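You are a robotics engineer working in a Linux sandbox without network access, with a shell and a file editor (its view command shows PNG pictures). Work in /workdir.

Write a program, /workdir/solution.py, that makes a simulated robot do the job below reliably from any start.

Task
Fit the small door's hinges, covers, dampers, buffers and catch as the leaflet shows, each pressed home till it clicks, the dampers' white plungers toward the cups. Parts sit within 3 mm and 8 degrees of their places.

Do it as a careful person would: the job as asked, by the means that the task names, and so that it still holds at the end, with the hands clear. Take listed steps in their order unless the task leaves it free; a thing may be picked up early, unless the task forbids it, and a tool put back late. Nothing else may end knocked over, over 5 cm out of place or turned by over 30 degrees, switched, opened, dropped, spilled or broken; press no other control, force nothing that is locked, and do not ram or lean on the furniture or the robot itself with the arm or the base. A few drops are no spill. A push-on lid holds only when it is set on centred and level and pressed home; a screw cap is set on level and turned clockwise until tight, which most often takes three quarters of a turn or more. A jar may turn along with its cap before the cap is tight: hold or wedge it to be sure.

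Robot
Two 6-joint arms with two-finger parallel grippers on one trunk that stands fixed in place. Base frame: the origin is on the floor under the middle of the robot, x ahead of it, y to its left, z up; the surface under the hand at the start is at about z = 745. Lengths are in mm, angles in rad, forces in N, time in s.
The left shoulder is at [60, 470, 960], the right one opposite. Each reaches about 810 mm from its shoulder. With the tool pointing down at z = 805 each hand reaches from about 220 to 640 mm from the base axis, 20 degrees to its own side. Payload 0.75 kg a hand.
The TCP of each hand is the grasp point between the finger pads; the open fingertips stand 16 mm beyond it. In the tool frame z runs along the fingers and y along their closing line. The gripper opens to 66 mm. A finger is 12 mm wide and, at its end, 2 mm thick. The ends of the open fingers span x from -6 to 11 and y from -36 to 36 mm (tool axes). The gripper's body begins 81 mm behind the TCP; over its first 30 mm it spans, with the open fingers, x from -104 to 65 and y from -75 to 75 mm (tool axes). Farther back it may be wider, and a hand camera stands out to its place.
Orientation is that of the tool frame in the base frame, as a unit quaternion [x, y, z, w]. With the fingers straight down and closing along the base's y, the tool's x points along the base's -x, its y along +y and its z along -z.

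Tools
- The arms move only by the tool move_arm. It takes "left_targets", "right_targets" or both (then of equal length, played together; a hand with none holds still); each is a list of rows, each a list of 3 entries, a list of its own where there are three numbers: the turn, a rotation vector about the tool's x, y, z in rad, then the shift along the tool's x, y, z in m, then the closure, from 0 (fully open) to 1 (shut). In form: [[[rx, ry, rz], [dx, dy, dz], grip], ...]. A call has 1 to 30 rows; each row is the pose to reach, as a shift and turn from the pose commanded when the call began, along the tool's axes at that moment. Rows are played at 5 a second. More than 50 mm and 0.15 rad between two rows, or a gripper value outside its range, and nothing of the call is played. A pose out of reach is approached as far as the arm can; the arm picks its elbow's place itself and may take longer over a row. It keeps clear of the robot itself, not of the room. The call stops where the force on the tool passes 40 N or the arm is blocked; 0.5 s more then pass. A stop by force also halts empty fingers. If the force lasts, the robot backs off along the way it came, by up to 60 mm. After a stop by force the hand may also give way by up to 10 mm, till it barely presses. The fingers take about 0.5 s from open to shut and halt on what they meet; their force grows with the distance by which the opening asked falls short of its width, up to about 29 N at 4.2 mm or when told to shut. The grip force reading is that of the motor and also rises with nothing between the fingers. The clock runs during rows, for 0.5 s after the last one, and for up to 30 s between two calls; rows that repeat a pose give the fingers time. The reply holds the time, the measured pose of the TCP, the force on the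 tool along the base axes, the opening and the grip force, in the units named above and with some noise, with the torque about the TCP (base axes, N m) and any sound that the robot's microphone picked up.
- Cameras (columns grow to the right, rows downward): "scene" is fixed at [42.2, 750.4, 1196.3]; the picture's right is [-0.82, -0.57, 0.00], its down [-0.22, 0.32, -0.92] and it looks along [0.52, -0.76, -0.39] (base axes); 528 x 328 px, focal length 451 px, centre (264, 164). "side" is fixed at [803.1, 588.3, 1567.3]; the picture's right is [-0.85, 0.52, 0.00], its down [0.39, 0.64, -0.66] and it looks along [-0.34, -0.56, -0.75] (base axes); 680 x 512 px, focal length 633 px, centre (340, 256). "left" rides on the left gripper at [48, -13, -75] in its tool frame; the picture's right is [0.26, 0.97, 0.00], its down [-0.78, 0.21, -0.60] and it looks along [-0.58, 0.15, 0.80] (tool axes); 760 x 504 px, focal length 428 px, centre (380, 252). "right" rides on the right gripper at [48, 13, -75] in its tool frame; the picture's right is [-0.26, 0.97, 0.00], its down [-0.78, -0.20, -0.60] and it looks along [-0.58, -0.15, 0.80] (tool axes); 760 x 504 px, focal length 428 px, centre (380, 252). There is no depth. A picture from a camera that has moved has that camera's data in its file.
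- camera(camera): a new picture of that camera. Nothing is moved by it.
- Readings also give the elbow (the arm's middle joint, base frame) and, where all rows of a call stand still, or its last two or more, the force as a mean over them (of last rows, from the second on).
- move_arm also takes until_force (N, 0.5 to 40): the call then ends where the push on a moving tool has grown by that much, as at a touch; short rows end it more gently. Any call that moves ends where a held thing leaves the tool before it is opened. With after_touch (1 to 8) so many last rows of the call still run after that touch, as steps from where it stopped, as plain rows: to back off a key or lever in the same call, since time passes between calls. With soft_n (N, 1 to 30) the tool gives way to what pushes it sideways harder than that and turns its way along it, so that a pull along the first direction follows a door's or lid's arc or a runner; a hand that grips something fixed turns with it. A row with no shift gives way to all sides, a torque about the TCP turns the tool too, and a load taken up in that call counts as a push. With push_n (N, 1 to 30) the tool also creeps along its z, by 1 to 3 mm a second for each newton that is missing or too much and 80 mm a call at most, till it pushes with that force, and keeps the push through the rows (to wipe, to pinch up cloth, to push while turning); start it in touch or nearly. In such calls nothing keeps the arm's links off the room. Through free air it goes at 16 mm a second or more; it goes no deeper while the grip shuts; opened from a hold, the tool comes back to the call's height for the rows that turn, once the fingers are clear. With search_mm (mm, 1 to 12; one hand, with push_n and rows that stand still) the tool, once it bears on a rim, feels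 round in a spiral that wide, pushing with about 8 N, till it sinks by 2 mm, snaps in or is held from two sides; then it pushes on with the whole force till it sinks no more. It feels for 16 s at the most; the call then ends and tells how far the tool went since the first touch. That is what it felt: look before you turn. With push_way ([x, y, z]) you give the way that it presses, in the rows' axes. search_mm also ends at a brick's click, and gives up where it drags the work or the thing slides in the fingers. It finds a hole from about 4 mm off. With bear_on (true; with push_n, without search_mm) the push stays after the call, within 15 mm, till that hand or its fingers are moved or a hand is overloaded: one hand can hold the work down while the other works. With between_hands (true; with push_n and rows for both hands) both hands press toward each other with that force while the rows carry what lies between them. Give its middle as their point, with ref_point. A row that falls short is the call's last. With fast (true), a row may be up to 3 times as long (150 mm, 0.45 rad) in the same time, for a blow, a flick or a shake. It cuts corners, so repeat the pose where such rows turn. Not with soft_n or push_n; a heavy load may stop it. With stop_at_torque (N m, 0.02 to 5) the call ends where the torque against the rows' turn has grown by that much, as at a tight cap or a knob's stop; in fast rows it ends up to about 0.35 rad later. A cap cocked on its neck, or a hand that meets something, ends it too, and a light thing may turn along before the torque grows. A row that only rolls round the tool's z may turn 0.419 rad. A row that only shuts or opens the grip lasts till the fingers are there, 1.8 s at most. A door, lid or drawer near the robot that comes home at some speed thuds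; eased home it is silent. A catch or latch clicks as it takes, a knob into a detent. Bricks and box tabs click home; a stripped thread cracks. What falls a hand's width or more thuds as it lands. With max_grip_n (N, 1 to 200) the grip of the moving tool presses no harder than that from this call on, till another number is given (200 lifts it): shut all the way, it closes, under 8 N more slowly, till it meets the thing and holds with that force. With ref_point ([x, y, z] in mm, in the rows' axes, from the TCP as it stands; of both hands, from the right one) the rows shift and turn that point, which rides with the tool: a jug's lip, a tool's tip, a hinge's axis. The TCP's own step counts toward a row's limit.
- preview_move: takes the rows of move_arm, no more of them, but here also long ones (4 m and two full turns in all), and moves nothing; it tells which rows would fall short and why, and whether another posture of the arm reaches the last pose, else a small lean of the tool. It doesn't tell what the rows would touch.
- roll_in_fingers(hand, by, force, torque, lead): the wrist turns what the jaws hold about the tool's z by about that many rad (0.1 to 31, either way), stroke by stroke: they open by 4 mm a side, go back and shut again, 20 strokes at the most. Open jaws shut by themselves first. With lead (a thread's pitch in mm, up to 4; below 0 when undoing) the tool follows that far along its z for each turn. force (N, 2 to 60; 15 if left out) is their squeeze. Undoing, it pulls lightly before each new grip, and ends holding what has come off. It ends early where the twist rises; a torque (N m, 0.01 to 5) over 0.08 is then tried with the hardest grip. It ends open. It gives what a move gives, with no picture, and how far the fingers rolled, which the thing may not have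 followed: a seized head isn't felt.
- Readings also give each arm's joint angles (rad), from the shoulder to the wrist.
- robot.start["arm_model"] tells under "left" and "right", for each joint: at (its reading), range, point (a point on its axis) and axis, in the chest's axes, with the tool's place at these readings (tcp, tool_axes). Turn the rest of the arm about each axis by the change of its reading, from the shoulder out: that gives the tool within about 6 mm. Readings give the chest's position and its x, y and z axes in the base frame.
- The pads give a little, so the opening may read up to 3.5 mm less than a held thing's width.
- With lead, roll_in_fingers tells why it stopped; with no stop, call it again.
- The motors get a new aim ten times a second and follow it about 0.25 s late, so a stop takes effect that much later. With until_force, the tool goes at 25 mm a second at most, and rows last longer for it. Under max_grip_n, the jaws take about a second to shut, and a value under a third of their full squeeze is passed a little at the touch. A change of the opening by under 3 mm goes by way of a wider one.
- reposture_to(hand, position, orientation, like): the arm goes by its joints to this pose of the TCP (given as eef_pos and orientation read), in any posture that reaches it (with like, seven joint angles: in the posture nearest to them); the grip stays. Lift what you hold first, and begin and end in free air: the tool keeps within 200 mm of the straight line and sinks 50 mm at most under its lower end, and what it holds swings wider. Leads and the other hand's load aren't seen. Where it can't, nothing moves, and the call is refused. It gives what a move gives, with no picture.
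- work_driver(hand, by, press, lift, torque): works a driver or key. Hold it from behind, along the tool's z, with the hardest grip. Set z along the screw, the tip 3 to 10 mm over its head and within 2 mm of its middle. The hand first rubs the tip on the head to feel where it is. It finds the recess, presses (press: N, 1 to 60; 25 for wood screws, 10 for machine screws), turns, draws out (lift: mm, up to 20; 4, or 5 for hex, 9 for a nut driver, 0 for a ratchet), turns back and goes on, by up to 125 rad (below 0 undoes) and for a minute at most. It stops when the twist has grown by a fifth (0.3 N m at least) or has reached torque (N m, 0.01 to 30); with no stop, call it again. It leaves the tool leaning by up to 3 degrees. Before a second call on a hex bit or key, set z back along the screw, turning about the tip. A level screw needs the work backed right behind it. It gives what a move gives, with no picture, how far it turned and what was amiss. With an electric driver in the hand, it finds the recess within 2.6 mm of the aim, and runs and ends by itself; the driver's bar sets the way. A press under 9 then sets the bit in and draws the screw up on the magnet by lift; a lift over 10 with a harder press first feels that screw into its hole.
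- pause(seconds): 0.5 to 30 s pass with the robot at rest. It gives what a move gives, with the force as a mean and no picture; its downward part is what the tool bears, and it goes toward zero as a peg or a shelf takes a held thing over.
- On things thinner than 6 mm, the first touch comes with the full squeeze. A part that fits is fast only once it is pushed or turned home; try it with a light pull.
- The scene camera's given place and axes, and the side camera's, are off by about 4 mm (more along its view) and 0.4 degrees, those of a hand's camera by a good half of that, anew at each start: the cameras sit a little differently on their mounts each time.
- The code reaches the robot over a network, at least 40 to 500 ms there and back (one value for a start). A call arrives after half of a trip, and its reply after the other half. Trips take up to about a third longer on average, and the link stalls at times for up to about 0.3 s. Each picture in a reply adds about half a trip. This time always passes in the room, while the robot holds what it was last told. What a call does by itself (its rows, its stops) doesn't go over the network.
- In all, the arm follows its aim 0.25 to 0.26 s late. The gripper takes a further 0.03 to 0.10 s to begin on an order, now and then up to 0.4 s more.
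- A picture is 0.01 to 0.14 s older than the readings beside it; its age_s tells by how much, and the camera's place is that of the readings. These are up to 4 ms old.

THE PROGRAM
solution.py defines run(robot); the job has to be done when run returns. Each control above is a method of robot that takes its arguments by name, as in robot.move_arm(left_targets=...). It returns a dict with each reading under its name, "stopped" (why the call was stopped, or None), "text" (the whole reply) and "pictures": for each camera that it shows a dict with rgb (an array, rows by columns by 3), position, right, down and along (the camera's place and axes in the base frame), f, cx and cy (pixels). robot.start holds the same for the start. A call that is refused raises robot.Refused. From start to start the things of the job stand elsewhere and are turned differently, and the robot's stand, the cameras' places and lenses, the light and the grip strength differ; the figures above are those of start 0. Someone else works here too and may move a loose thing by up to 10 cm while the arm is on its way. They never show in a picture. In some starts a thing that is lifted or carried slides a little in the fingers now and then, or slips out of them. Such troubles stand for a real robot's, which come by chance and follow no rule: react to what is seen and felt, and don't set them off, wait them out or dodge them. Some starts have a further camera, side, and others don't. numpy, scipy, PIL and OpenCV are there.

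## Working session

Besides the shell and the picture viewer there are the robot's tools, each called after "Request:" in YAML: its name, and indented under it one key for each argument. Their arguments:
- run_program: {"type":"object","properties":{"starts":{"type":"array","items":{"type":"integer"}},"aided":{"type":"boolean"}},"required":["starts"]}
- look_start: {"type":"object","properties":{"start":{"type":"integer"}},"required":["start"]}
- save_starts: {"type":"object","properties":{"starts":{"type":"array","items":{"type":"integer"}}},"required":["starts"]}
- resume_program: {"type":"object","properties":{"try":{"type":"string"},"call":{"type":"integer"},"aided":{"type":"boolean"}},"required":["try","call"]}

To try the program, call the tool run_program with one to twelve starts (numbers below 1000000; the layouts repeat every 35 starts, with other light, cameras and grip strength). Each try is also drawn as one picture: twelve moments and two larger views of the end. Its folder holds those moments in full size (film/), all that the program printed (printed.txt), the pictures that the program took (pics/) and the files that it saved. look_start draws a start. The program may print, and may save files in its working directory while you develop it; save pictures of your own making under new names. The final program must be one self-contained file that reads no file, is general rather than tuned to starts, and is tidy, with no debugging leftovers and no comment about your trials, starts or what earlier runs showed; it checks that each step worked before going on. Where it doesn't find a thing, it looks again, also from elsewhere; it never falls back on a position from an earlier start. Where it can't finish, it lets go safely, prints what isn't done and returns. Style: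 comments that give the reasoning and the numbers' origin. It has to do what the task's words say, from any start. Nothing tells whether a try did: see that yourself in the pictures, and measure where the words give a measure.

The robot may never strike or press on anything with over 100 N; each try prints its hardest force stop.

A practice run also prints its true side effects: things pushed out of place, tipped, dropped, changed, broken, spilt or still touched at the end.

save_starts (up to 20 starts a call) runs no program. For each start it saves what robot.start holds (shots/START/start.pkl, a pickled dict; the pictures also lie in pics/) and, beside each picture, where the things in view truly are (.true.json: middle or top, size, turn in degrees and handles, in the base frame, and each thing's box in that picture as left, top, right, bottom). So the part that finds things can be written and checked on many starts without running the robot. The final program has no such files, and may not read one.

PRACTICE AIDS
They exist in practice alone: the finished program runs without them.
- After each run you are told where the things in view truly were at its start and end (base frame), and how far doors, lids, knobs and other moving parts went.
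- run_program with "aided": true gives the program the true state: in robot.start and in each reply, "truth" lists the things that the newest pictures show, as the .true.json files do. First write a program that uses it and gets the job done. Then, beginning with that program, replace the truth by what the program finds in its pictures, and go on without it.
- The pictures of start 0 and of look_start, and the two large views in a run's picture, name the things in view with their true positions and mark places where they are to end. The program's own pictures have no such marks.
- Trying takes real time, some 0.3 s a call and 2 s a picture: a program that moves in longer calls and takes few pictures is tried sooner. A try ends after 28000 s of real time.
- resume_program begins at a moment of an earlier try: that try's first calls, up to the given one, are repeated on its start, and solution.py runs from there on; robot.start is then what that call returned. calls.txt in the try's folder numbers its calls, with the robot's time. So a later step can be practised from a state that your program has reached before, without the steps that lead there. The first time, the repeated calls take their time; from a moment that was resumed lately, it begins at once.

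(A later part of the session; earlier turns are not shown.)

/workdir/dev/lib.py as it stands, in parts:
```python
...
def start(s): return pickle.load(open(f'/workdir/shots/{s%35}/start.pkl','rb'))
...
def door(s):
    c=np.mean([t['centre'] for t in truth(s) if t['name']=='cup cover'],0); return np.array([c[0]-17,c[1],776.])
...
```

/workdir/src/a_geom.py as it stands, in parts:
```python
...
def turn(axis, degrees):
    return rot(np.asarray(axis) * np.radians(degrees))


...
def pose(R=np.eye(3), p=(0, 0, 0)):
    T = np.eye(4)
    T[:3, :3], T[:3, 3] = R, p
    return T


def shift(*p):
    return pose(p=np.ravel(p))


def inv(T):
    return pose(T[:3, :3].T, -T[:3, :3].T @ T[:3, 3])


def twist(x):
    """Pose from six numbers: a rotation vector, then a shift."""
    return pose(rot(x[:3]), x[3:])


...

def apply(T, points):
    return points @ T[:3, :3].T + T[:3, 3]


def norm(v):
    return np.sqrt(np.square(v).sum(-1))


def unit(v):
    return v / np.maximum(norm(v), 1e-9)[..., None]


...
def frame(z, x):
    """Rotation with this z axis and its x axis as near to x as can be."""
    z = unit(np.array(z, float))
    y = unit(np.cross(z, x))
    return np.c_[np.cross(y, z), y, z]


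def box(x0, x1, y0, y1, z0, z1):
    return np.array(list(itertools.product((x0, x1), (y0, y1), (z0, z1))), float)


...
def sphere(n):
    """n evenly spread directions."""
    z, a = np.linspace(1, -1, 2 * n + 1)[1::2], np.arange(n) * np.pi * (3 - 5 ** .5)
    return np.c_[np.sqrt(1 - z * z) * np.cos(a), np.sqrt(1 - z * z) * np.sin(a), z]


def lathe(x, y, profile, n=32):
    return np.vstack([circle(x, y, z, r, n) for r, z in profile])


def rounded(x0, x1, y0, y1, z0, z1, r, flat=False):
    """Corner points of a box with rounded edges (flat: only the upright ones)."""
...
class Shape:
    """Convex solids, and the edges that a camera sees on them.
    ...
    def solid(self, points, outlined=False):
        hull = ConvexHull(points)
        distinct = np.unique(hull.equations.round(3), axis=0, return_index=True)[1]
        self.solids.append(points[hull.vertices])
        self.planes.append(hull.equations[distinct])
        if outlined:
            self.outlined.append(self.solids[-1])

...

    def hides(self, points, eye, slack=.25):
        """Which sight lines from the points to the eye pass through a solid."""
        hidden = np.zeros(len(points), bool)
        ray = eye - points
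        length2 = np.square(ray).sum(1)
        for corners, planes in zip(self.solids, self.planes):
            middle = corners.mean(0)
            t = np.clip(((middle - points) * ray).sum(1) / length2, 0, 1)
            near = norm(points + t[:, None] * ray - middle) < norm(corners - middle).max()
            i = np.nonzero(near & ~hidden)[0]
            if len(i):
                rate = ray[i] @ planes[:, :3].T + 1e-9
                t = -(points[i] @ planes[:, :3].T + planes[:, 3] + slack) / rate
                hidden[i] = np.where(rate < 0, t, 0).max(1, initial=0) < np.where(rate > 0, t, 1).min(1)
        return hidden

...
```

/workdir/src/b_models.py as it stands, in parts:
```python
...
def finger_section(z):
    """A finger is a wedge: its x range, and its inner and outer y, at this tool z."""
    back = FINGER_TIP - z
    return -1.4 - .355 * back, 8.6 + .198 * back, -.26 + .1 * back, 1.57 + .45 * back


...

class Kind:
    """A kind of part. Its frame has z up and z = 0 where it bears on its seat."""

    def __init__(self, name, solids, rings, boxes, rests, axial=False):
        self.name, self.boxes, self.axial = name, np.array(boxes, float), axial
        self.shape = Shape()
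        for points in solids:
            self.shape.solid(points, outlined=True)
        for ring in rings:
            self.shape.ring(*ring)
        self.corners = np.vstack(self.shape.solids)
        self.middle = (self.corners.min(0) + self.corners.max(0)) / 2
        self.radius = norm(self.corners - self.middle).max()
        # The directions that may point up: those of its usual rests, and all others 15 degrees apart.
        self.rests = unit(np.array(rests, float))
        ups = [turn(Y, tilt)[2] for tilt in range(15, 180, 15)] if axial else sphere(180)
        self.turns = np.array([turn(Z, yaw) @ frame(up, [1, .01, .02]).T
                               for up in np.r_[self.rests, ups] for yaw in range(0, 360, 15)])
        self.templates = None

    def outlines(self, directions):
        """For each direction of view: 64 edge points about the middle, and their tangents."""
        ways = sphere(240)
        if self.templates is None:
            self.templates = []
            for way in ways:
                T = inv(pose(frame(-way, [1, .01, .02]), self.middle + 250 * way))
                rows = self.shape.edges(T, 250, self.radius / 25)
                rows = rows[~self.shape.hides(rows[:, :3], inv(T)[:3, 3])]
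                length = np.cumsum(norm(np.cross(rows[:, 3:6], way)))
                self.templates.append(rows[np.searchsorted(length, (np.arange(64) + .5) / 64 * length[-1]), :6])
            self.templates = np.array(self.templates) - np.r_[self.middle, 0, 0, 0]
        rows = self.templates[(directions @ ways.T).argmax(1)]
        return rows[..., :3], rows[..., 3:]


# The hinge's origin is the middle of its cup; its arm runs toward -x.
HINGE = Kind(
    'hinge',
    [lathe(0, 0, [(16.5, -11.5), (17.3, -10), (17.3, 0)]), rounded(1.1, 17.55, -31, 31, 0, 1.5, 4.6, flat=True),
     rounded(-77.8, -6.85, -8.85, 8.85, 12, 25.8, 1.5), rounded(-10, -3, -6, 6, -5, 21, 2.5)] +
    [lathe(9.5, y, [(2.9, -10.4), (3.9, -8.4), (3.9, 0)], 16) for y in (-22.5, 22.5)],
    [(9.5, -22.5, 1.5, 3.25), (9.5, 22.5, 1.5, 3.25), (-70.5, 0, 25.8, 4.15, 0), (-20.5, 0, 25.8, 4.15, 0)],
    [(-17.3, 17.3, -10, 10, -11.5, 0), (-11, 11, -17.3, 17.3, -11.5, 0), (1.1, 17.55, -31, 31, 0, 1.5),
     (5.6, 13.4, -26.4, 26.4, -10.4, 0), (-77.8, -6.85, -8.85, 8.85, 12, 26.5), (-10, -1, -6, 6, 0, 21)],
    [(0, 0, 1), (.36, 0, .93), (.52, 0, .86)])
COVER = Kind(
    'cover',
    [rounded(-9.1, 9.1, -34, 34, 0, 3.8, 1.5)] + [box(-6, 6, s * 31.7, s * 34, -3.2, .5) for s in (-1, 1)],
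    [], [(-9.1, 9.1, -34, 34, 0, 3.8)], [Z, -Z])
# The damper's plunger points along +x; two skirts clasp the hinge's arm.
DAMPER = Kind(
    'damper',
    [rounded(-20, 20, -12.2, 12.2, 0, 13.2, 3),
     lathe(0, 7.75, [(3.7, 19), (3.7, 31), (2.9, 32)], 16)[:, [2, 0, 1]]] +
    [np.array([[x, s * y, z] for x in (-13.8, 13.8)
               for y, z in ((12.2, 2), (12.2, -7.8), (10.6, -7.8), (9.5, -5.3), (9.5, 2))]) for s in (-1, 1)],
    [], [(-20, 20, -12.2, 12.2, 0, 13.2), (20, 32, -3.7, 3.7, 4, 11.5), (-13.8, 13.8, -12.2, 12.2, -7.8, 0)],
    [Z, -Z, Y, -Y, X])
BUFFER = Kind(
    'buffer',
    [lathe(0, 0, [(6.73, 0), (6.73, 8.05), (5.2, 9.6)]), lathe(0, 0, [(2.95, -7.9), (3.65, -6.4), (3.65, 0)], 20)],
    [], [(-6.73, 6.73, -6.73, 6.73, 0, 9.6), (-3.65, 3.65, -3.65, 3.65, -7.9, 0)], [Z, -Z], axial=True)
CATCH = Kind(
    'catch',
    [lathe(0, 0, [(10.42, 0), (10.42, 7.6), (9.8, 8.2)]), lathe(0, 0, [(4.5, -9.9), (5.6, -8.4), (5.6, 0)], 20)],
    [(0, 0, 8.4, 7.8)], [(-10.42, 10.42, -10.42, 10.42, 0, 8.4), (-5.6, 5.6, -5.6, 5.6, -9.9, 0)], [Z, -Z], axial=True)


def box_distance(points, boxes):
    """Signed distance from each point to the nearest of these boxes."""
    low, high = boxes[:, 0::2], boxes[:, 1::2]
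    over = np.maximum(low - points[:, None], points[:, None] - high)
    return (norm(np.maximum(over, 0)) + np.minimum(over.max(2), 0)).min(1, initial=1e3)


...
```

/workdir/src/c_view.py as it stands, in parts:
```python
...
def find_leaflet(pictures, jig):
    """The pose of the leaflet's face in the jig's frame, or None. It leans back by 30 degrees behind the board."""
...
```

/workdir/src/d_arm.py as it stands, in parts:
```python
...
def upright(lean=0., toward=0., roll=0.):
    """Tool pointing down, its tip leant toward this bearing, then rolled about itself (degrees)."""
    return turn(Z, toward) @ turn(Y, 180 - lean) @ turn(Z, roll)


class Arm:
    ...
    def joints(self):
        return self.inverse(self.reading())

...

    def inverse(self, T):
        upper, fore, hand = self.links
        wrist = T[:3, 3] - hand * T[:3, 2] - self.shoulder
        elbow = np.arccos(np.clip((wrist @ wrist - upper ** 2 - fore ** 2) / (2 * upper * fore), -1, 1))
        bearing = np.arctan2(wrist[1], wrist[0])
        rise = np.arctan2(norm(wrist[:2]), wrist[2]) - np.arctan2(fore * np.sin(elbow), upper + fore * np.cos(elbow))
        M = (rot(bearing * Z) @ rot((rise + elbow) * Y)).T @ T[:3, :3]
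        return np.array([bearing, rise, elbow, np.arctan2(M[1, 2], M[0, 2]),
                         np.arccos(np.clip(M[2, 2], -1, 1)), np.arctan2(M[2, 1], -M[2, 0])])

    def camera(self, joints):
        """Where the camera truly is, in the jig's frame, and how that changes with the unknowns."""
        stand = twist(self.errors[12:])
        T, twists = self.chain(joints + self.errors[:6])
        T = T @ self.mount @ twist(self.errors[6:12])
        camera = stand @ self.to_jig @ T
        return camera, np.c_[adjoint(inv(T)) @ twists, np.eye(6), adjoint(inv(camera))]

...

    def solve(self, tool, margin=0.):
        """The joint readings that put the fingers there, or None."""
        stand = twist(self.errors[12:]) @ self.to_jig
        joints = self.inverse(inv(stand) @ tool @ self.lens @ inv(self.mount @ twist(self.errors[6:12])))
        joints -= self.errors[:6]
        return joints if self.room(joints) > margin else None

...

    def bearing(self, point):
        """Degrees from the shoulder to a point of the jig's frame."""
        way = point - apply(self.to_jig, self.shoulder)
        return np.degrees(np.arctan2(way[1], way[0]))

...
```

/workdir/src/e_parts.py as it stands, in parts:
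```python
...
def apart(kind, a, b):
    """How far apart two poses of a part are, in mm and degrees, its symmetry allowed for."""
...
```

```bash
cd /workdir; cp -r src src_v0; python3 - <<'E'
import re
p='src/b_models.py'; s=open(p).read()
a=s.index('class Kind:'); b=s.index('    def outlines(')
s=s[:a]+'''class Kind:
    """A kind of part. Its frame has z up and z = 0 where it bears on its seat.

    rests are the directions that point up when it lies still; depth is how far it enters its seat.
    """

    def __init__(self, name, solids, rings, rests, depth, axial=False):
        self.name, self.depth, self.axial = name, depth, axial
        self.shape = Shape()
        for points in solids:
            self.shape.solid(points, outlined=True)
        for ring in rings:
            self.shape.ring(*ring)
        self.corners, self.skin = np.vstack(self.shape.solids), self.shape.skin()
        self.middle = (self.corners.min(0) + self.corners.max(0)) / 2
        self.radius = norm(self.corners - self.middle).max()
        self.rests = unit(np.array(rests, float))
        # The attitudes that a search tries: the usual rests, and all others 15 degrees apart.
        ups = [turn(Y, tilt)[2] for tilt in range(15, 180, 15)] if axial else sphere(180)
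        self.turns = np.array([turn(Z, yaw) @ frame(up, [1, .01, .02]).T
                               for up in np.r_[self.rests, ups] for yaw in range(0, 360, 15)])
        self.templates = None

'''+s[b:]
a=s.index("# The hinge's origin"); b=s.index('def box_distance')
s=s[:a]+'''# The hinge's origin is the middle of its cup; its arm runs toward -x.
HINGE = Kind(
    'hinge',
    [lathe(0, 0, [(16.5, -11.5), (17.3, -10), (17.3, 0)]), rounded(1.1, 17.55, -31, 31, 0, 1.5, 4.6, flat=True),
     rounded(-77.8, -6.85, -8.85, 8.85, 12, 25.8, 1.5), rounded(-10, -3, -6, 6, -5, 21, 2.5)] +
    [lathe(9.5, y, [(2.9, -10.4), (3.9, -8.4), (3.9, 0)], 16) for y in (-22.5, 22.5)],
    [(9.5, -22.5, 1.5, 3.25), (9.5, 22.5, 1.5, 3.25), (-70.5, 0, 25.8, 4.15, 0), (-20.5, 0, 25.8, 4.15, 0)],
    [(.36, 0, .93), (0, 0, 1), (.52, 0, .86)], 11.5)
COVER = Kind(
    'cover',
    [rounded(-9.1, 9.1, -34, 34, 0, 3.8, 1.5)] + [box(-6, 6, s * 31.7, s * 34, -3.2, .5) for s in (-1, 1)],
    [], [Z, -Z], 1.5)
# The damper's plunger points along +x; two skirts clasp the hinge's arm.
DAMPER = Kind(
    'damper',
    [rounded(-20, 20, -12.2, 12.2, 0, 13.2, 3),
     lathe(0, 7.75, [(3.7, 19), (3.7, 31), (2.9, 32)], 16)[:, [2, 0, 1]]] +
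    [np.array([[x, s * y, z] for x in (-13.8, 13.8)
               for y, z in ((12.2, 2), (12.2, -7.8), (10.6, -7.8), (9.5, -5.3), (9.5, 2))]) for s in (-1, 1)],
    [], [Z, -Z, Y, -Y, X], 7.8)
BUFFER = Kind(
    'buffer',
    [lathe(0, 0, [(6.73, 0), (6.73, 8.05), (5.2, 9.6)]), lathe(0, 0, [(2.95, -7.9), (3.65, -6.4), (3.65, 0)], 20)],
    [], [Z, -Z, X], 7.9, axial=True)
CATCH = Kind(
    'catch',
    [lathe(0, 0, [(10.42, 0), (10.42, 7.6), (9.8, 8.2)]), lathe(0, 0, [(4.5, -9.9), (5.6, -8.4), (5.6, 0)], 20)],
    [(0, 0, 8.4, 7.8)], [Z, -Z, (.87, 0, .49)], 9.9, axial=True)


'''+s[b:]
open(p,'w').write(s)

p='src/a_geom.py'; s=open(p).read()
s=s.replace('''    def hides(self, points''','''    def skin(self):
        """Points under 1 mm apart on the solids' surfaces."""
        found = []
        for corners, planes in zip(self.solids, self.planes):
            sides = [np.linspace(a, b, int((b - a) / .9) + 2) for a, b in zip(corners.min(0), corners.max(0))]
            grid = np.stack(np.meshgrid(*sides), -1).reshape(-1, 3)
            depth = -(grid @ planes[:, :3].T + planes[:, 3]).max(1)
            found.append(grid[(depth > -.2) & (depth < .7)])
        return np.vstack(found)

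    def hides(self, points''')
s=s.replace('''def apply(T, points):
    return points @ T[:3, :3].T + T[:3, 3]
''','''def apply(T, points):
    """Carries points by a pose, or by each of a stack of poses."""
    return points @ np.swapaxes(T[..., :3, :3], -1, -2) + (T[:3, 3] if T.ndim == 2 else T[..., None, :3, 3])
''')
open(p,'w').write(s)

p='src/d_arm.py'; s=open(p).read()
a=s.index('    def inverse(self, T):'); b=s.index('    def camera(self, joints):')
s=s[:a]+'''    def inverse(self, T):
        """The joint angles for a pose of the tool in the base frame, or for a stack of poses."""
        upper, fore, hand = self.links
        wrist = T[..., :3, 3] - hand * T[..., :3, 2] - self.shoulder
        elbow = np.arccos(np.clip((norm(wrist) ** 2 - upper ** 2 - fore ** 2) / (2 * upper * fore), -1, 1))
        bearing = np.arctan2(wrist[..., 1], wrist[..., 0])
        rise = np.arctan2(norm(wrist[..., :2]), wrist[..., 2]) - np.arctan2(
            fore * np.sin(elbow), upper + fore * np.cos(elbow))
        across = np.stack([-np.sin(bearing), np.cos(bearing), 0 * bearing], -1)
        along = np.sin(rise + elbow)[..., None] * np.cross(across, Z) + np.cos(rise + elbow)[..., None] * Z
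        M = np.stack([np.cross(across, along), across, along], -2) @ T[..., :3, :3]
        return np.stack([bearing, rise, elbow, np.arctan2(M[..., 1, 2], M[..., 0, 2]),
                         np.arccos(np.clip(M[..., 2, 2], -1, 1)), np.arctan2(M[..., 2, 1], -M[..., 2, 0])], -1)

'''+s[b:]
a=s.index('    def solve(self'); b=s.index('    def bearing(')
s=s[:a]+'''    def solve(self, tool):
        """The joint readings that put the fingers there (one pose or a stack), in reach or not."""
        before, after = inv(twist(self.errors[12:]) @ self.to_jig), inv(self.mount @ twist(self.errors[6:12]))
        return self.inverse(before @ tool @ (self.lens @ after)) - self.errors[:6]

    def room(self, joints):
        """How far (rad) the joints are from their nearest limit; below 0 is out of reach."""
        return np.minimum(joints - self.limits[:, 0], self.limits[:, 1] - joints).min(-1)

'''+s[b:]
open(p,'w').write(s)
E
cd dev; OMP_NUM_THREADS=1 python3 - <<'E'
import time; t=time.time()
from lib import *
print(time.time()-t,[len(k.skin) for k in (HINGE,COVER,DAMPER,BUFFER,CATCH)])
st=start(0); print(st['arm_model']['left']['range'], st['arm_model']['left']['at']); print(st['text'][:1500])
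E
cat ../runs/008_start1/log.txt | head -50; cat ../runs/006_start0/calls.txt | head
```

```text
1.292872667312622 [15144, 4628, 6268, 1116, 2478]
[[-3.05433, 3.05433], [-1.81514, 1.22173], [0.0, 0.0], [0.03491, 3.10669], [-3.05433, 3.05433], [-1.8326, 2.19911], [-3.05433, 3.05433]] [0.70511, 0.12392, 0.0, 1.57481, -0.00087, 1.45438, 0.70372]
time_s: 0.0
left_eef_pos: [358.5, 216.4, 1012.3]
left_orientation: [0.0, 1.0, 0.004, -0.004]
left_force: [0.7, 0.1, 0.9]
left_wrist_torque: [0.0, -0.01, -0.02]
left_opening: 66.1
left_gripper_force: 0.1
left_joint angles: [0.705, 0.124, 0.0, 1.574, -0.002, 1.454, 0.703]
left_elbow: [133.1, 408.0, 1249.9]
right_eef_pos: [346.2, -74.6, 1034.6]
right_orientation: [-0.001, 1.0, -0.005, -0.004]
right_force: [1.0, 0.3, -0.6]
right_wrist_torque: [-0.02, 0.0, 0.0]
right_opening: 66.1
right_gripper_force: 0.0
right_joint angles: [0.944, 0.487, 0.0, 0.958, 0.0, 1.709, 0.941]
right_elbow: [172.9, -314.0, 1197.0]
chest position: [-0.0, -0.1, 960.1]
chest axes: [[1.0, 0.0, 0.0], [0.0, 1.0, 0.0], [0.0, 0.0, 1.0]]
look 0  left 374 0.92 res [-0.01  0.   -0.  ] [-0.01 -0.03  0.04]
look 1  right 355 0.9 res [ 0.  0. -0.] [-0.    0.01  0.01]
layout 1
look 2 survey left 450 0.95 res [ 0.02 -0.    0.01] [-0.05 -0.02  0.01]
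look 3 survey left 473 0.94 res [-0.    0.07 -0.  ] [ 0.15 -0.02  0.01]
look 4 survey left 372 0.92 res [-0.03  0.03  0.04] [ 0.18 -0.   -0.07]
look 5 survey left 223 0.77 res [-0.    0.    0.01] [ 0.02 -0.04 -0.02]
look 6 survey left 310 0.92 res [ 0.01 -0.    0.01] [-0.08 -0.04 -0.  ]
look 7 survey left 388 0.91 res [-0.01 -0.03 -0.04] [-0.08 -0.01 -0.01]
lens [ 0.    0.   -0.   -0.08  0.    0.02] [-0.    0.    0.   -0.93  0.56  2.4 ] [ 0.    0.    0.   -1.13  0.48  3.15]
look 8 damper -184 48 -9 53 -87.0 left 31 0.5 res [0. 0. 0.] [0. 0. 0.]
look 9 damper -184 48 -9 53 -87.0 left 299 0.93 res [ 0.03 -0.   -0.08] [-0.05 -0.18  0.1 ]
look 10 damper -184 48 -9 53 -87.0 left 374 0.95 res [ 0.    0.01 -0.02] [ 0.01 -0.04  0.  ]
look 11 buffer -55 347 -10 0 148.0 left 89 0.83 res [-0.02 -0.01  0.01] [-0.02  0.1  -0.02]
look 12 buffer -55 347 -10 0 148.0 left 147 0.85 res [-0.02 -0.    0.02] [-0.01  0.03 -0.02]
look 13 buffer -55 347 -10 0 148.0 left 440 0.91 res [ 0.02 -0.02 -0.02] [-0.17  0.04  0.1 ]
look 14 hinge 19 436 -17 21 -163.0 left 169 0.83 res [-0.03 -0.03  0.07] [-0.23  0.11 -0.12]
look 15 hinge 19 436 -17 21 -163.0 left 45 0.86 res [ 0.02 -0.03  0.01] [-0.11 -0.15 -0.14]
look 16 hinge 19 436 -17 21 -163.0 left 0 0.0 res [0. 0. 0.] [0. 0. 0.]
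errors [-1.91  0.27 -0.34  5.14 -2.96 -2.15] [ 0.    0.    0.   -1.28  0.56  3.13] [  0.     0.     0.   -11.81   1.31   1.71]
look 17 survey right 417 0.9 res [ 0.01  0.02 -0.05] [ 0.01 -0.08 -0.05]
look 18 survey right 472 0.89 res [ 0.03 -0.04 -0.02] [-0.05 -0.1   0.05]
look 19 survey right 410 0.82 res [ 0.   -0.02 -0.05] [-0.05 -0.08  0.14]
look 20 survey right 216 0.7 res [ 0.01 -0.05  0.01] [-0.08 -0.    0.18]
look 21 survey right 306 0.86 res [-0.01 -0.01  0.04] [ 0.02 -0.01  0.06]
look 22 survey right 378 0.88 res [-0.    0.02  0.04] [-0.02 -0.09 -0.01]
lens [-0.   -0.   -0.    0.08 -0.06  0.08] [-0.   -0.    0.   -1.59 -0.86  1.47] [ 0.01 -0.   -0.   -1.22  0.45  2.13]
look 23 hinge -175 -233 -9 31 -161.0 right 207 0.9 res [-0.06  0.03  0.08] [ 0.1  -0.16  0.25]
look 24 hinge -175 -233 -9 31 -161.0 right 422 0.9 res [ 0.1   0.06 -0.01] [ 0.14 -0.26  0.09]
look 25 hinge -175 -233 -9 31 -161.0 right 255 0.86 res [-0.01  0.01 -0.02] [ 0.09 -0.1  -0.04]
look 26 catch -109 -375 -22 61 14.0 right 37 0.71 res [-0.    0.01  0.  ] [0.37 0.   0.13]
look 27 catch -109 -375 -22 61 14.0 right 149 0.85 res [-0.04 -0.    0.01] [0.01 0.13 0.04]
look 28 catch -109 -375 -22 61 14.0 right 336 0.85 res [ 0.02 -0.02 -0.02] [-0.05 -0.06  0.1 ]
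look 29 damper 74 -275 -6 8 -33.0 right 229 0.85 res [-0.   -0.01  0.01] [ 0.06  0.14 -0.19]
look 30 damper 74 -275 -6 8 -33.0 right 76 0.76 res [-0.05  0.05 -0.01] [0.24 0.23 0.28]
look 31 damper 74 -275 -6 8 -33.0 right 127 0.85 res [0.02 0.02 0.04] [ 0.22 -0.35  0.23]
look 32 buffer 87 -333 -10 0 151.0 right 41 0.68 res [0.   0.02 0.  ] [ 0.26 -0.06  0.2 ]
look 33 buffer 87 -333 -10 0 151.0 right 16 0.59 res [0. 0. 0.] [0. 0. 0.]
look 34 buffer 87 -333 -10 0 151.0 right 161 0.79 res [ 0.02  0.04 -0.08] [-0.1  -0.11  0.15]
errors [-0.2  -0.45  0.04  0.77 -0.31 -3.04] [ 0.   -0.   -0.   -1.6  -0.22  1.12] [ 0.    0.01 -0.   -4.01  1.59 -0.22]
1 2.6 s move_arm
2 3.8 s move_arm
3 4.9 s move_arm
4 6.1 s move_arm
5 7.2 s move_arm
6 8.6 s move_arm
7 9.9 s move_arm
8 11.1 s move_arm
9 12.2 s move_arm
10 13.4 s move_arm
```

```bash
cd /workdir; cat > src/f_plan.py <<'E'


# ---------------------------------------------------------------- planning

NIP = np.array([3.6, 0, FINGER_TIP])      # the middle of the fingertips, in the tool's frame


def finger_points(opening):
    points = []
    for back in np.r_[0:12:2, 12:30:3, 30:78:8]:
        x0, x1, inner, outer = finger_section(FINGER_TIP - back)
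        points += [(x, opening / 2 + y, FINGER_TIP - back) for x in np.linspace(x0, x1, 5) for y in (inner, outer)]
    points = np.r_[points, [(x, opening / 2 + y, z) for x, z in ((28.5, -52), (20, -41)) for y in (5, 18, 30)]]
    return np.r_[points, points * [1, -1, 1]]


# The gripper's body as the task gives it, the camera in front of it and the wrist behind it.
BODY = Shape()
for size in ((-104, 65, -75, 75, -111, -81), (40, 62, -25, 25, -81, -70), (-50, 45, -45, 45, -230, -111)):
    BODY.solid(box(*size))
BODY_POINTS = np.array([(x, y, -81) for x in np.linspace(-104, 65, 13) for y in np.linspace(-75, 75, 11)
                        if x in (-104, 65) or abs(y) == 75 or abs(y) < 1] +
                       list(np.vstack(BODY.solids)) + list(box(-104, 45, -45, 45, -150, -150)))


class Part:
    def __init__(self, kind, T):
        self.kind, self.pose, self.seat = kind, T, None

    @property
    def middle(self):
        return apply(self.pose, self.kind.middle)


class Relief:
    """Height map (1 mm cells) of the jig, the leaflet and these parts."""

    CORNER, SIZE = np.array([-450, -650]), np.array([900, 1300])

    def __init__(self, leaflet, parts):
        heights = np.full(self.SIZE, TABLE, 'f4')
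        for x0, x1, y0, y1, _, top in JIG_BOXES:
            (i, j), (k, l) = np.round([[x0, y0], [x1, y1]] - self.CORNER).astype(int)
            heights[i:k + 1, j:l + 1] = np.maximum(heights[i:k + 1, j:l + 1], top)
        # The card, 8 mm larger all round for the doubt in its place, and its stand behind it.
        x, y = np.ogrid[:self.SIZE[0], :self.SIZE[1]]
        x, y = x + (self.CORNER[0] - leaflet[0, 3]), y + (self.CORNER[1] - leaflet[1, 3])
        c, s = leaflet[1, 1], -leaflet[0, 1]
        behind, aside = c * x + s * y + 8, np.abs(c * y - s * x)
        heights = np.maximum(heights, TABLE + np.minimum(behind * 1.73, 275) * (aside < 218) * (behind < 225))
        for part in parts:
            points = apply(part.pose, part.kind.skin)
            np.maximum.at(heights, self.cells(points), points[:, 2])
        self.widened = {0: heights.astype('f4')}

    def cells(self, points):
        cell = np.clip((points[..., :2] - self.CORNER + .5).astype(int), 0, self.SIZE - 1)
        return cell[..., 0], cell[..., 1]

    def gap(self, points, margin):
        """The least height of each set of points over all that lies within margin mm sideways."""
        if margin not in self.widened:
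            form = cv2.MORPH_RECT if margin > 6 else cv2.MORPH_ELLIPSE
            self.widened[margin] = cv2.dilate(self.widened[0], cv2.getStructuringElement(form, (2 * margin + 1,) * 2))
        return (points[..., 2] - self.widened[margin][self.cells(points)]).min(-1)


class Grasps:
    """The ways to hold a kind of part: tool poses in its frame, with their widths and costs.

    A family gives the closing line, the width there, the point to pinch, how far
    the tips may reach past it, its cost, and the most that the tool may lean from
    the part's upright when seating it (None: only good for turning it over).
    """

    def __init__(self, *families):
        tools, rows = [], []
        for across, width, point, depths, cost, most in families:
            for pitch, flip, depth in itertools.product(np.arange(-180, 180, 5), (1, -1), depths):
                way = turn(across, pitch) @ (X if across[2] else -Z)
                R = frame(way, np.cross(flip * across, way))
                tools.append(pose(R, point + depth * way - R @ NIP))
                rows.append((width, cost + .3 * (max(depths) - depth), most is not None and abs(pitch) <= most))
        self.tools = np.array(tools)
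        self.widths, self.costs, self.seating = np.array(rows).T


GRASPS = {
    HINGE: Grasps((Y, 17.7, (-20, 0, 18), (4,), 0, 45), (Y, 17.7, (-34, 0, 18), (4,), 1, 45),
                  (Y, 17.7, (-55, 0, 18), (4,), 3, None), (Z, 13.8, (-38, 0, 19), (3,), 3, None)),
    COVER: Grasps(*[(X, 18.2, (0, y, 1.9), (-.7, 0, .8, 1.6, 2.4), 0, 35) for y in (-22, 22)]),
    DAMPER: Grasps((Y, 24.4, (0, 0, 6), (1, 4), 0, 55), (X, 52, (6, 0, 7.2), (1, 3), 2, None)),
    BUFFER: Grasps((Y, 13.5, (0, 0, 4.4), (1, 2, 3), 0, 55)),
    CATCH: Grasps((Y, 20.8, (0, 0, 4.1), (.5, 1.5, 2.5), 0, 55))}


def likenesses(kind, T):
    """The poses that look the same as T."""
    yaws = range(0, 360, 10) if kind.axial else (0, 180) if kind is COVER else (0,)
    if kind.axial and abs(T[2, 2]) < .99:      # begin with the y axis level
        T = pose(frame(T[:3, 2], Z), T[:3, 3])
    return np.array([T @ pose(turn(Z, yaw)) for yaw in yaws])


def posture_cost(arm, tools):
    """What it costs the arm to hold the tool so (a stack of poses); infinite out of reach."""
    room = arm.room(arm.solve(tools))
    lean = np.degrees(np.arccos(np.clip(-tools[..., 2, 2], -1, 1)))
    return np.where((room > .02) & (lean < 58), (lean / 40) ** 2 + 1.5 * np.exp(-np.abs(room) / .12), np.inf)


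def crowding_cost(relief, tools, widths):
    """What it costs to have the hand there, shut and opened a little; infinite where it would touch."""
    cost = np.where(relief.gap(apply(tools, BODY_POINTS), 8) > 5, 0, np.inf)
    for width in np.unique(widths):
        i = np.nonzero((widths == width) & np.isfinite(cost))[0]
        points = apply(tools[i], finger_points(width + 4))
        for margin, gap, price in ((1, .7, np.inf), (1, 1.3, .7), (3, .7, 2.5), (5, .7, 1)):
            cost[i] += np.where(relief.gap(points, margin) < gap, price, 0)
    return cost


def grasp_costs(arm, kind, T, relief, wanted, level=25):
    """For each wanted grasp of a part at T: its least cost, and the tool's pose for that."""
    grasps = GRASPS[kind]
    tools = likenesses(kind, T)[:, None] @ grasps.tools
    costs = np.full(tools.shape[:2], np.inf)
    i = np.nonzero((tools[..., 2, 2] < -.5) & (np.abs(tools[..., 2, 1]) < np.sin(np.radians(level))) & wanted)
    costs[i] = posture_cost(arm, tools[i]) + 4 * tools[i][:, 2, 1] ** 2
    i = np.nonzero(np.isfinite(costs))
    costs[i] += np.where(arm.room(arm.solve(shift(0, 0, 25) @ tools[i])) > 0, 0, np.inf)
    costs[i] += crowding_cost(relief, tools[i], grasps.widths[i[1]])
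    return costs.min(0), tools[costs.argmin(0), np.arange(len(grasps.tools))]


def arm_balls(arm, joints):
    """Balls (middles in the jig's frame, radii) that contain the forearm and the hand."""
    tool = arm.tool(joints)
    hand = apply(tool, np.array([(0, 0, -5), (0, 0, -45), (0, 0, -105), (-70, 0, -105), (0, 0, -190)]))
    slope = np.sin(joints[1])
    elbow = apply(arm.to_jig, arm.shoulder + arm.links[0] * np.array(
        [slope * np.cos(joints[0]), slope * np.sin(joints[0]), np.cos(joints[1])]))
    return np.r_[hand, np.linspace(hand[-1], elbow, 5)[1:]], np.array([40, 60, 85, 50, 55, 50, 50, 50, 55])


def balls_gap(first, second):
    return (norm(first[0][:, None] - second[0]) - first[1][:, None] - second[1]).min()
E
cat > dev/tp.py <<'E'
from lib import *
class R: pass
class C:
    def __init__(s,n):
        s.robot=R(); s.robot.start=s.reply=start(n); s.jig=shift(door(n)); s.arms={h:Arm(s,h,s.jig) for h in HANDS}
def seats():
    S={k:[] for k in GRASPS}
    for y in (CUP_Y,-CUP_Y):
        S[HINGE].append(shift(CUP_X,y,0)); S[COVER].append(shift(CUP_X+9.5,y,3.2)); S[DAMPER].append(shift(CUP_X-45.5,y,25.8)); S[BUFFER].append(shift(73,np.sign(y)*155,0))
    S[CATCH].append(shift(73,0,0)); return S
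if __name__=='__main__':
  seen=set()
  for n in range(35):
    D=door(n)
    if tuple(D) in seen: continue
    seen.add(tuple(D))
    c=C(n); lf=find_leaflet(c.reply['pictures'],c.jig); placed=[]; out=[]; t=time.time()
    for k,SS in seats().items():
        for S in SS:
            rel=Relief(lf,placed); best=[]
            for a in c.arms.values():
                cost,tools=grasp_costs(a,k,shift(0,0,1)@S,rel,GRASPS[k].seating>0); cost=cost+GRASPS[k].costs; ok=np.isfinite(cost)
                le=np.degrees(np.arccos(-tools[ok,2,2].clip(-1,1)))
                best.append('%s%.1f[%d-%d]'%(a.name[0],cost.min(),le.min()+.5,le.max()+.5) if ok.any() else '')
            out.append(k.name[:2]+':'+' '.join(best)); placed.append(Part(k,S))
    print(n,D[:2],' | '.join(out),round(time.time()-t,1))
E
cd dev; OMP_NUM_THREADS=1 python3 tp.py
```

```text
0 [603. -70.] hi:l0.6[10-45]  | hi: r0.1[0-45] | co:l1.1[15-35]  | co: r0.2[0-35] | da:l0.4[5-55] r1.9[35-55] | da: r0.0[0-55] | bu:l3.6[45-55]  | bu: r1.2[20-55] | ca: r3.9[50-55] 0.3
1 [553. -20.] hi:l0.1[0-45]  | hi: r0.1[0-45] | co:l0.2[0-35]  | co: r0.1[0-35] | da:l0.1[0-55]  | da: r0.0[0-55] | bu:l1.1[20-55]  | bu: r0.9[15-55] | ca: r3.5[45-55] 0.3
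2 [553. -70.] hi:l0.3[0-45] r1.5[25-45] | hi: r0.0[0-45] | co:l0.3[0-35] r1.3[25-35] | co: r0.1[0-35] | da:l0.2[0-55] r1.0[20-55] | da: r0.0[0-55] | bu:l1.8[30-55]  | bu: r0.6[10-55] | ca: r2.0[30-55] 0.3
5 [ 553. -120.] hi:l0.8[10-45] r0.5[5-45] | hi: r0.0[0-45] | co:l0.9[15-35] r0.6[10-35] | co: r0.1[0-35] | da:l0.5[10-55] r0.3[0-55] | da: r0.0[0-55] | bu:l2.4[40-55]  | bu: r0.3[5-55] | ca: r1.2[20-55] 0.3
8 [603. -20.] hi:l0.3[0-45]  | hi: r0.1[0-45] | co:l0.4[5-35]  | co: r0.3[0-35] | da:l0.1[0-55]  | da: r0.1[0-55] | bu:l2.1[35-55]  | bu: r1.8[30-55] | ca:  0.3
18 [553.  80.] hi:l0.0[0-45]  | hi:l1.2[20-45] r0.3[0-45] | co:l0.1[0-35]  | co:l1.2[20-35] r0.4[5-35] | da:l0.0[0-55]  | da:l0.8[15-55] r0.2[0-55] | bu:l0.5[5-55]  | bu: r1.9[30-55] | ca:l1.7[30-55]  0.3
19 [553.  30.] hi:l0.0[0-45]  | hi: r0.1[0-45] | co:l0.1[0-35]  | co:l3.0[35-35] r0.2[0-35] | da:l0.0[0-55]  | da: r0.1[0-55] | bu:l0.8[10-55]  | bu: r1.1[20-55] | ca:l2.6[40-55]  0.3
20 [603.  80.] hi:l0.0[0-45]  | hi:l1.5[35-45] r0.7[10-45] | co:l0.1[0-35]  | co:l2.3[35-35] r1.3[20-35] | da:l0.0[0-55]  | da:l1.0[30-55] r0.4[10-55] | bu:l0.8[20-55]  | bu: r3.8[50-55] | ca:l2.5[40-55]  0.3
24 [603.  30.] hi:l0.1[0-45]  | hi: r0.3[0-45] | co:l0.2[0-35]  | co: r0.5[5-35] | da:l0.1[0-55]  | da: r0.2[0-55] | bu:l1.7[25-55]  | bu: r2.2[35-55] | ca:  0.3
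```

```bash
cd /workdir/dev; cat > t.py <<'E'
from tp import *
for n in (8,24):
    c=C(n); lf=find_leaflet(c.reply['pictures'],c.jig); S=seats(); placed=[Part(k,T) for k in S for T in S[k] if k is not CATCH]; rel=Relief(lf,placed)
    for a in c.arms.values():
      for L in (48,50,52,54,56):
        for db in (-10,0,10):
            R=upright(L,a.bearing(np.array([73,0,0.]))+db,0); T=pose(R,np.array([73,0,5.1])+1.5*R[:,2]-R@NIP)
            q=a.solve(T)
            if q[2]>.1: print(n,a.name,L,db,q,'body',rel.gap(apply(T,BODY_POINTS),8).round(1),BODY_POINTS[(apply(T,BODY_POINTS)[:,2]-rel.widened[8][rel.cells(apply(T,BODY_POINTS))]).argmin()],'fing',rel.gap(apply(T,finger_points(24)),1).round(1))
E
OMP_NUM_THREADS=1 python3 t.py; grep -h -i -m5 "short" ../runs/00[3-6]*/printed.txt | cut -c1-400
```

```text
8 right 50 0 [ 0.63  1.54  0.19  0.    0.54 -0.  ] body 14.0 [ 62. -25. -70.] fing 0.3
8 right 52 -10 [ 0.68  1.53  0.23 -0.36  0.51  0.46] body 10.5 [ 62. -25. -70.] fing 0.2
8 right 52 0 [ 0.63  1.49  0.31  0.    0.43 -0.  ] body 10.5 [ 62. -25. -70.] fing 0.2
8 right 52 10 [ 0.58  1.53  0.23  0.36  0.51 -0.46] body 10.5 [ 62. -25. -70.] fing 0.2
8 right 54 -10 [ 0.68  1.5   0.32 -0.45  0.43  0.54] body 6.9 [ 62. -25. -70.] fing 0.2
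8 right 54 0 [ 0.63  1.47  0.39 -0.    0.35  0.  ] body 6.9 [ 62. -25. -70.] fing 0.2
8 right 54 10 [ 0.58  1.5   0.32  0.45  0.43 -0.54] body 6.9 [ 62. -25. -70.] fing 0.2
8 right 56 -10 [ 0.68  1.47  0.39 -0.55  0.36  0.65] body 3.4 [ 62. -25. -70.] fing 0.1
8 right 56 0 [ 0.63  1.45  0.45  0.    0.27 -0.  ] body 3.4 [ 62. -25. -70.] fing 0.1
8 right 56 10 [ 0.58  1.47  0.39  0.55  0.36 -0.65] body 3.4 [ 62. -25. -70.] fing 0.1
24 left 48 -10 [-0.58  1.57  0.11 -0.27  0.65  0.36] body 17.6 [ 62. -25. -70.] fing 0.4
24 left 48 0 [-0.62  1.52  0.22  0.    0.56 -0.  ] body 17.6 [ 62. -25. -70.] fing 0.4
24 left 48 10 [-0.67  1.57  0.11  0.27  0.65 -0.36] body 17.6 [ 62. -25. -70.] fing 0.4
24 left 50 -10 [-0.57  1.5   0.27 -0.34  0.54  0.44] body 14.0 [ 62. -25. -70.] fing 0.3
24 left 50 0 [-0.62  1.47  0.33  0.    0.46 -0.  ] body 14.0 [ 62. -25. -70.] fing 0.3
24 left 50 10 [-0.67  1.5   0.27  0.34  0.54 -0.44] body 14.0 [ 62. -25. -70.] fing 0.3
24 left 52 -10 [-0.57  1.47  0.36 -0.41  0.45  0.51] body 10.5 [ 62. -25. -70.] fing 0.2
24 left 52 0 [-0.62  1.44  0.41 -0.    0.38  0.  ] body 10.5 [ 62. -25. -70.] fing 0.2
24 left 52 10 [-0.67  1.47  0.36  0.41  0.45 -0.51] body 10.5 [ 62. -25. -70.] fing 0.2
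24 left 54 -10 [-0.57  1.45  0.42 -0.5   0.38  0.6 ] body 6.9 [ 62. -25. -70.] fing 0.2
24 left 54 0 [-0.62  1.42  0.47 -0.    0.3  -0.  ] body 6.9 [ 62. -25. -70.] fing 0.2
24 left 54 10 [-0.67  1.45  0.42  0.5   0.38 -0.6 ] body 6.9 [ 62. -25. -70.] fing 0.2
24 left 56 -10 [-0.57  1.43  0.48 -0.62  0.32  0.73] body 3.4 [ 62. -25. -70.] fing 0.1
24 left 56 0 [-0.62  1.41  0.52  0.    0.23 -0.  ] body 3.4 [ 62. -25. -70.] fing 0.1
24 left 56 10 [-0.67  1.43  0.48  0.62  0.32 -0.73] body 3.4 [ 62. -25. -70.] fing 0.1
left hand out of reach, approached as far as the arm can: row 8 (row 8: the arm is stretched; short by 32.0 mm and 0.035 rad)
left hand out of reach, approached as far as the arm can: row 1 (row 1: the arm is stretched; short by 22.0 mm and 0.0 rad)
left hand out of reach, approached as far as the arm can: row 1 (row 1: the arm is stretched; short by 22.0 mm and 0.0 rad)
!! None ["right hand out of reach, approached as far as the arm can: row 1 (row 1: the arm can't take that pose from this posture; short by 19.0 mm and 0.07 rad)"]
!! None ['right hand out of reach, approached as far as the arm can: row 17 (row 17: joint 6 at its end (1 is at the shoulder); short by 1.0 mm and 0.07 rad)']
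!! None ['right hand out of reach, approached as far as the arm can: row 1 (row 1: joint 6 at its end (1 is at the shoulder); short by 3.0 mm and 0.105 rad)']
!! None ['right hand out of reach, approached as far as the arm can: row 8 (row 8: joint 4, 6 at its end (1 is at the shoulder); short by 8.0 mm and 0.14 rad)']
!! None ['right hand out of reach, approached as far as the arm can: row 2 (row 2: joint 4 at its end (1 is at the shoulder); short by 2.0 mm and 0.122 rad)']
right hand would fall short: row 1 (row 1: joint 2 at its end (1 is at the shoulder); short by 139.0 mm and 0.0 rad; no clear posture reaches the last pose from here)
```

```bash
cd /workdir/dev; cat > t.py <<'E'
from tp import *
import collections
print(collections.Counter(tuple(door(n)[:2]) for n in range(35)))
print([(n,tuple(door(n)[:2].astype(int).tolist())) for n in range(35) if door(n)[0]>600])
c=C(8); a=c.arms['right']; print(a.limits,a.links,a.shoulder)
m=start(8)['arm_model']['right']
for k in m: print(k,np.array(m[k]))
for n,p in ((8,(73,0,4)),(24,(73,0,4)),(0,(73,0,4)),(0,(73,155,4)),(20,(73,-155,4)),(24,(73,-155,4))):
    c=C(n); p=np.array(p,float); a=min(c.arms.values(),key=lambda a:norm(apply(a.to_jig,a.shoulder)-p)); out=[]
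    for L in (30,40,45,50,54,58,62,70):
        R=upright(L,a.bearing(p),0); T=pose(R,p-R@NIP); q=a.solve(T); out.append('%d:%.2f/%.2f/%.2f'%(L,q[1],q[2],q[4]))
    print(n,round(norm((apply(a.to_jig,a.shoulder)-p)[:2])),*out)
E
OMP_NUM_THREADS=1 python3 t.py
```

```text
Counter({(np.float64(553.0), np.float64(-20.0)): 16, (np.float64(553.0), np.float64(-70.0)): 7, (np.float64(603.0), np.float64(-70.0)): 2, (np.float64(553.0), np.float64(-120.0)): 2, (np.float64(603.0), np.float64(-20.0)): 2, (np.float64(553.0), np.float64(30.0)): 2, (np.float64(603.0), np.float64(80.0)): 2, (np.float64(553.0), np.float64(80.0)): 1, (np.float64(603.0), np.float64(30.0)): 1})
[(0, (603, -70)), (8, (603, -20)), (20, (603, 80)), (24, (603, 30)), (30, (603, -20)), (32, (603, -70)), (33, (603, 80))]
[[-2.99  2.99]
 [-1.56  1.36]
 [ 0.33  2.85]
 [-2.99  2.99]
 [ 0.22  2.14]
 [-2.99  2.99]] [305.88 299.93 199.72] [  60.2 -470.2  959.9]
at [0.95 0.49 0.   0.99 0.   1.67 0.94]
range [[-3.05  3.05]
 [-1.82  1.22]
 [ 0.    0.  ]
 [ 0.03  3.11]
 [-3.05  3.05]
 [-1.83  2.2 ]
 [-3.05  3.05]]
point [[  60.  -470.   -48.1]
 [  60.  -470.     0. ]
 [  60.  -470.     0. ]
 [ 173.8 -312.   235.9]
 [ 290.2 -150.4  253.7]
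 [ 348.4  -69.6  262.6]
 [ 347.5  -70.8  157.9]]
axis [[ 0.    0.    1.  ]
 [-0.81  0.58  0.  ]
 [ 0.    0.    0.  ]
 [-0.81  0.58  0.  ]
 [ 0.58  0.81  0.09]
 [-0.81  0.58  0.  ]
 [-0.01 -0.01 -1.  ]]
slides [False False False False False False False]
tcp [346.7 -71.9  62.9]
tool_axes [[-1.   -0.    0.01]
 [-0.    1.   -0.01]
 [-0.01 -0.01 -1.  ]]
8 763 30:1.56/0.00/1.06 40:1.59/0.00/0.85 45:1.61/0.00/0.74 50:1.52/0.23/0.52 54:1.46/0.41/0.34 58:1.42/0.51/0.19 62:1.41/0.59/0.06 70:1.42/0.67/0.17
24 757 30:1.56/0.00/1.06 40:1.59/0.00/0.85 45:1.61/0.00/0.74 50:1.46/0.36/0.45 54:1.41/0.49/0.29 58:1.39/0.58/0.16 62:1.38/0.65/0.03 70:1.39/0.73/0.20
0 735 30:1.56/0.00/1.06 40:1.45/0.29/0.70 45:1.36/0.52/0.48 50:1.32/0.65/0.30 54:1.30/0.74/0.17 58:1.29/0.80/0.04 62:1.29/0.85/0.08 70:1.31/0.91/0.30
0 726 30:1.56/0.00/1.06 40:1.37/0.44/0.63 45:1.31/0.61/0.43 50:1.28/0.73/0.26 54:1.26/0.81/0.13 58:1.26/0.87/0.01 62:1.26/0.91/0.11 70:1.28/0.97/0.34
20 732 30:1.56/0.00/1.06 40:1.42/0.35/0.68 45:1.34/0.55/0.46 50:1.30/0.68/0.29 54:1.28/0.76/0.15 58:1.28/0.82/0.03 62:1.28/0.87/0.09 70:1.30/0.93/0.31
24 706 30:1.44/0.23/0.94 40:1.26/0.68/0.50 45:1.22/0.81/0.33 50:1.20/0.90/0.17 54:1.19/0.96/0.05 58:1.19/1.01/0.07 62:1.20/1.05/0.19 70:1.23/1.10/0.41
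```

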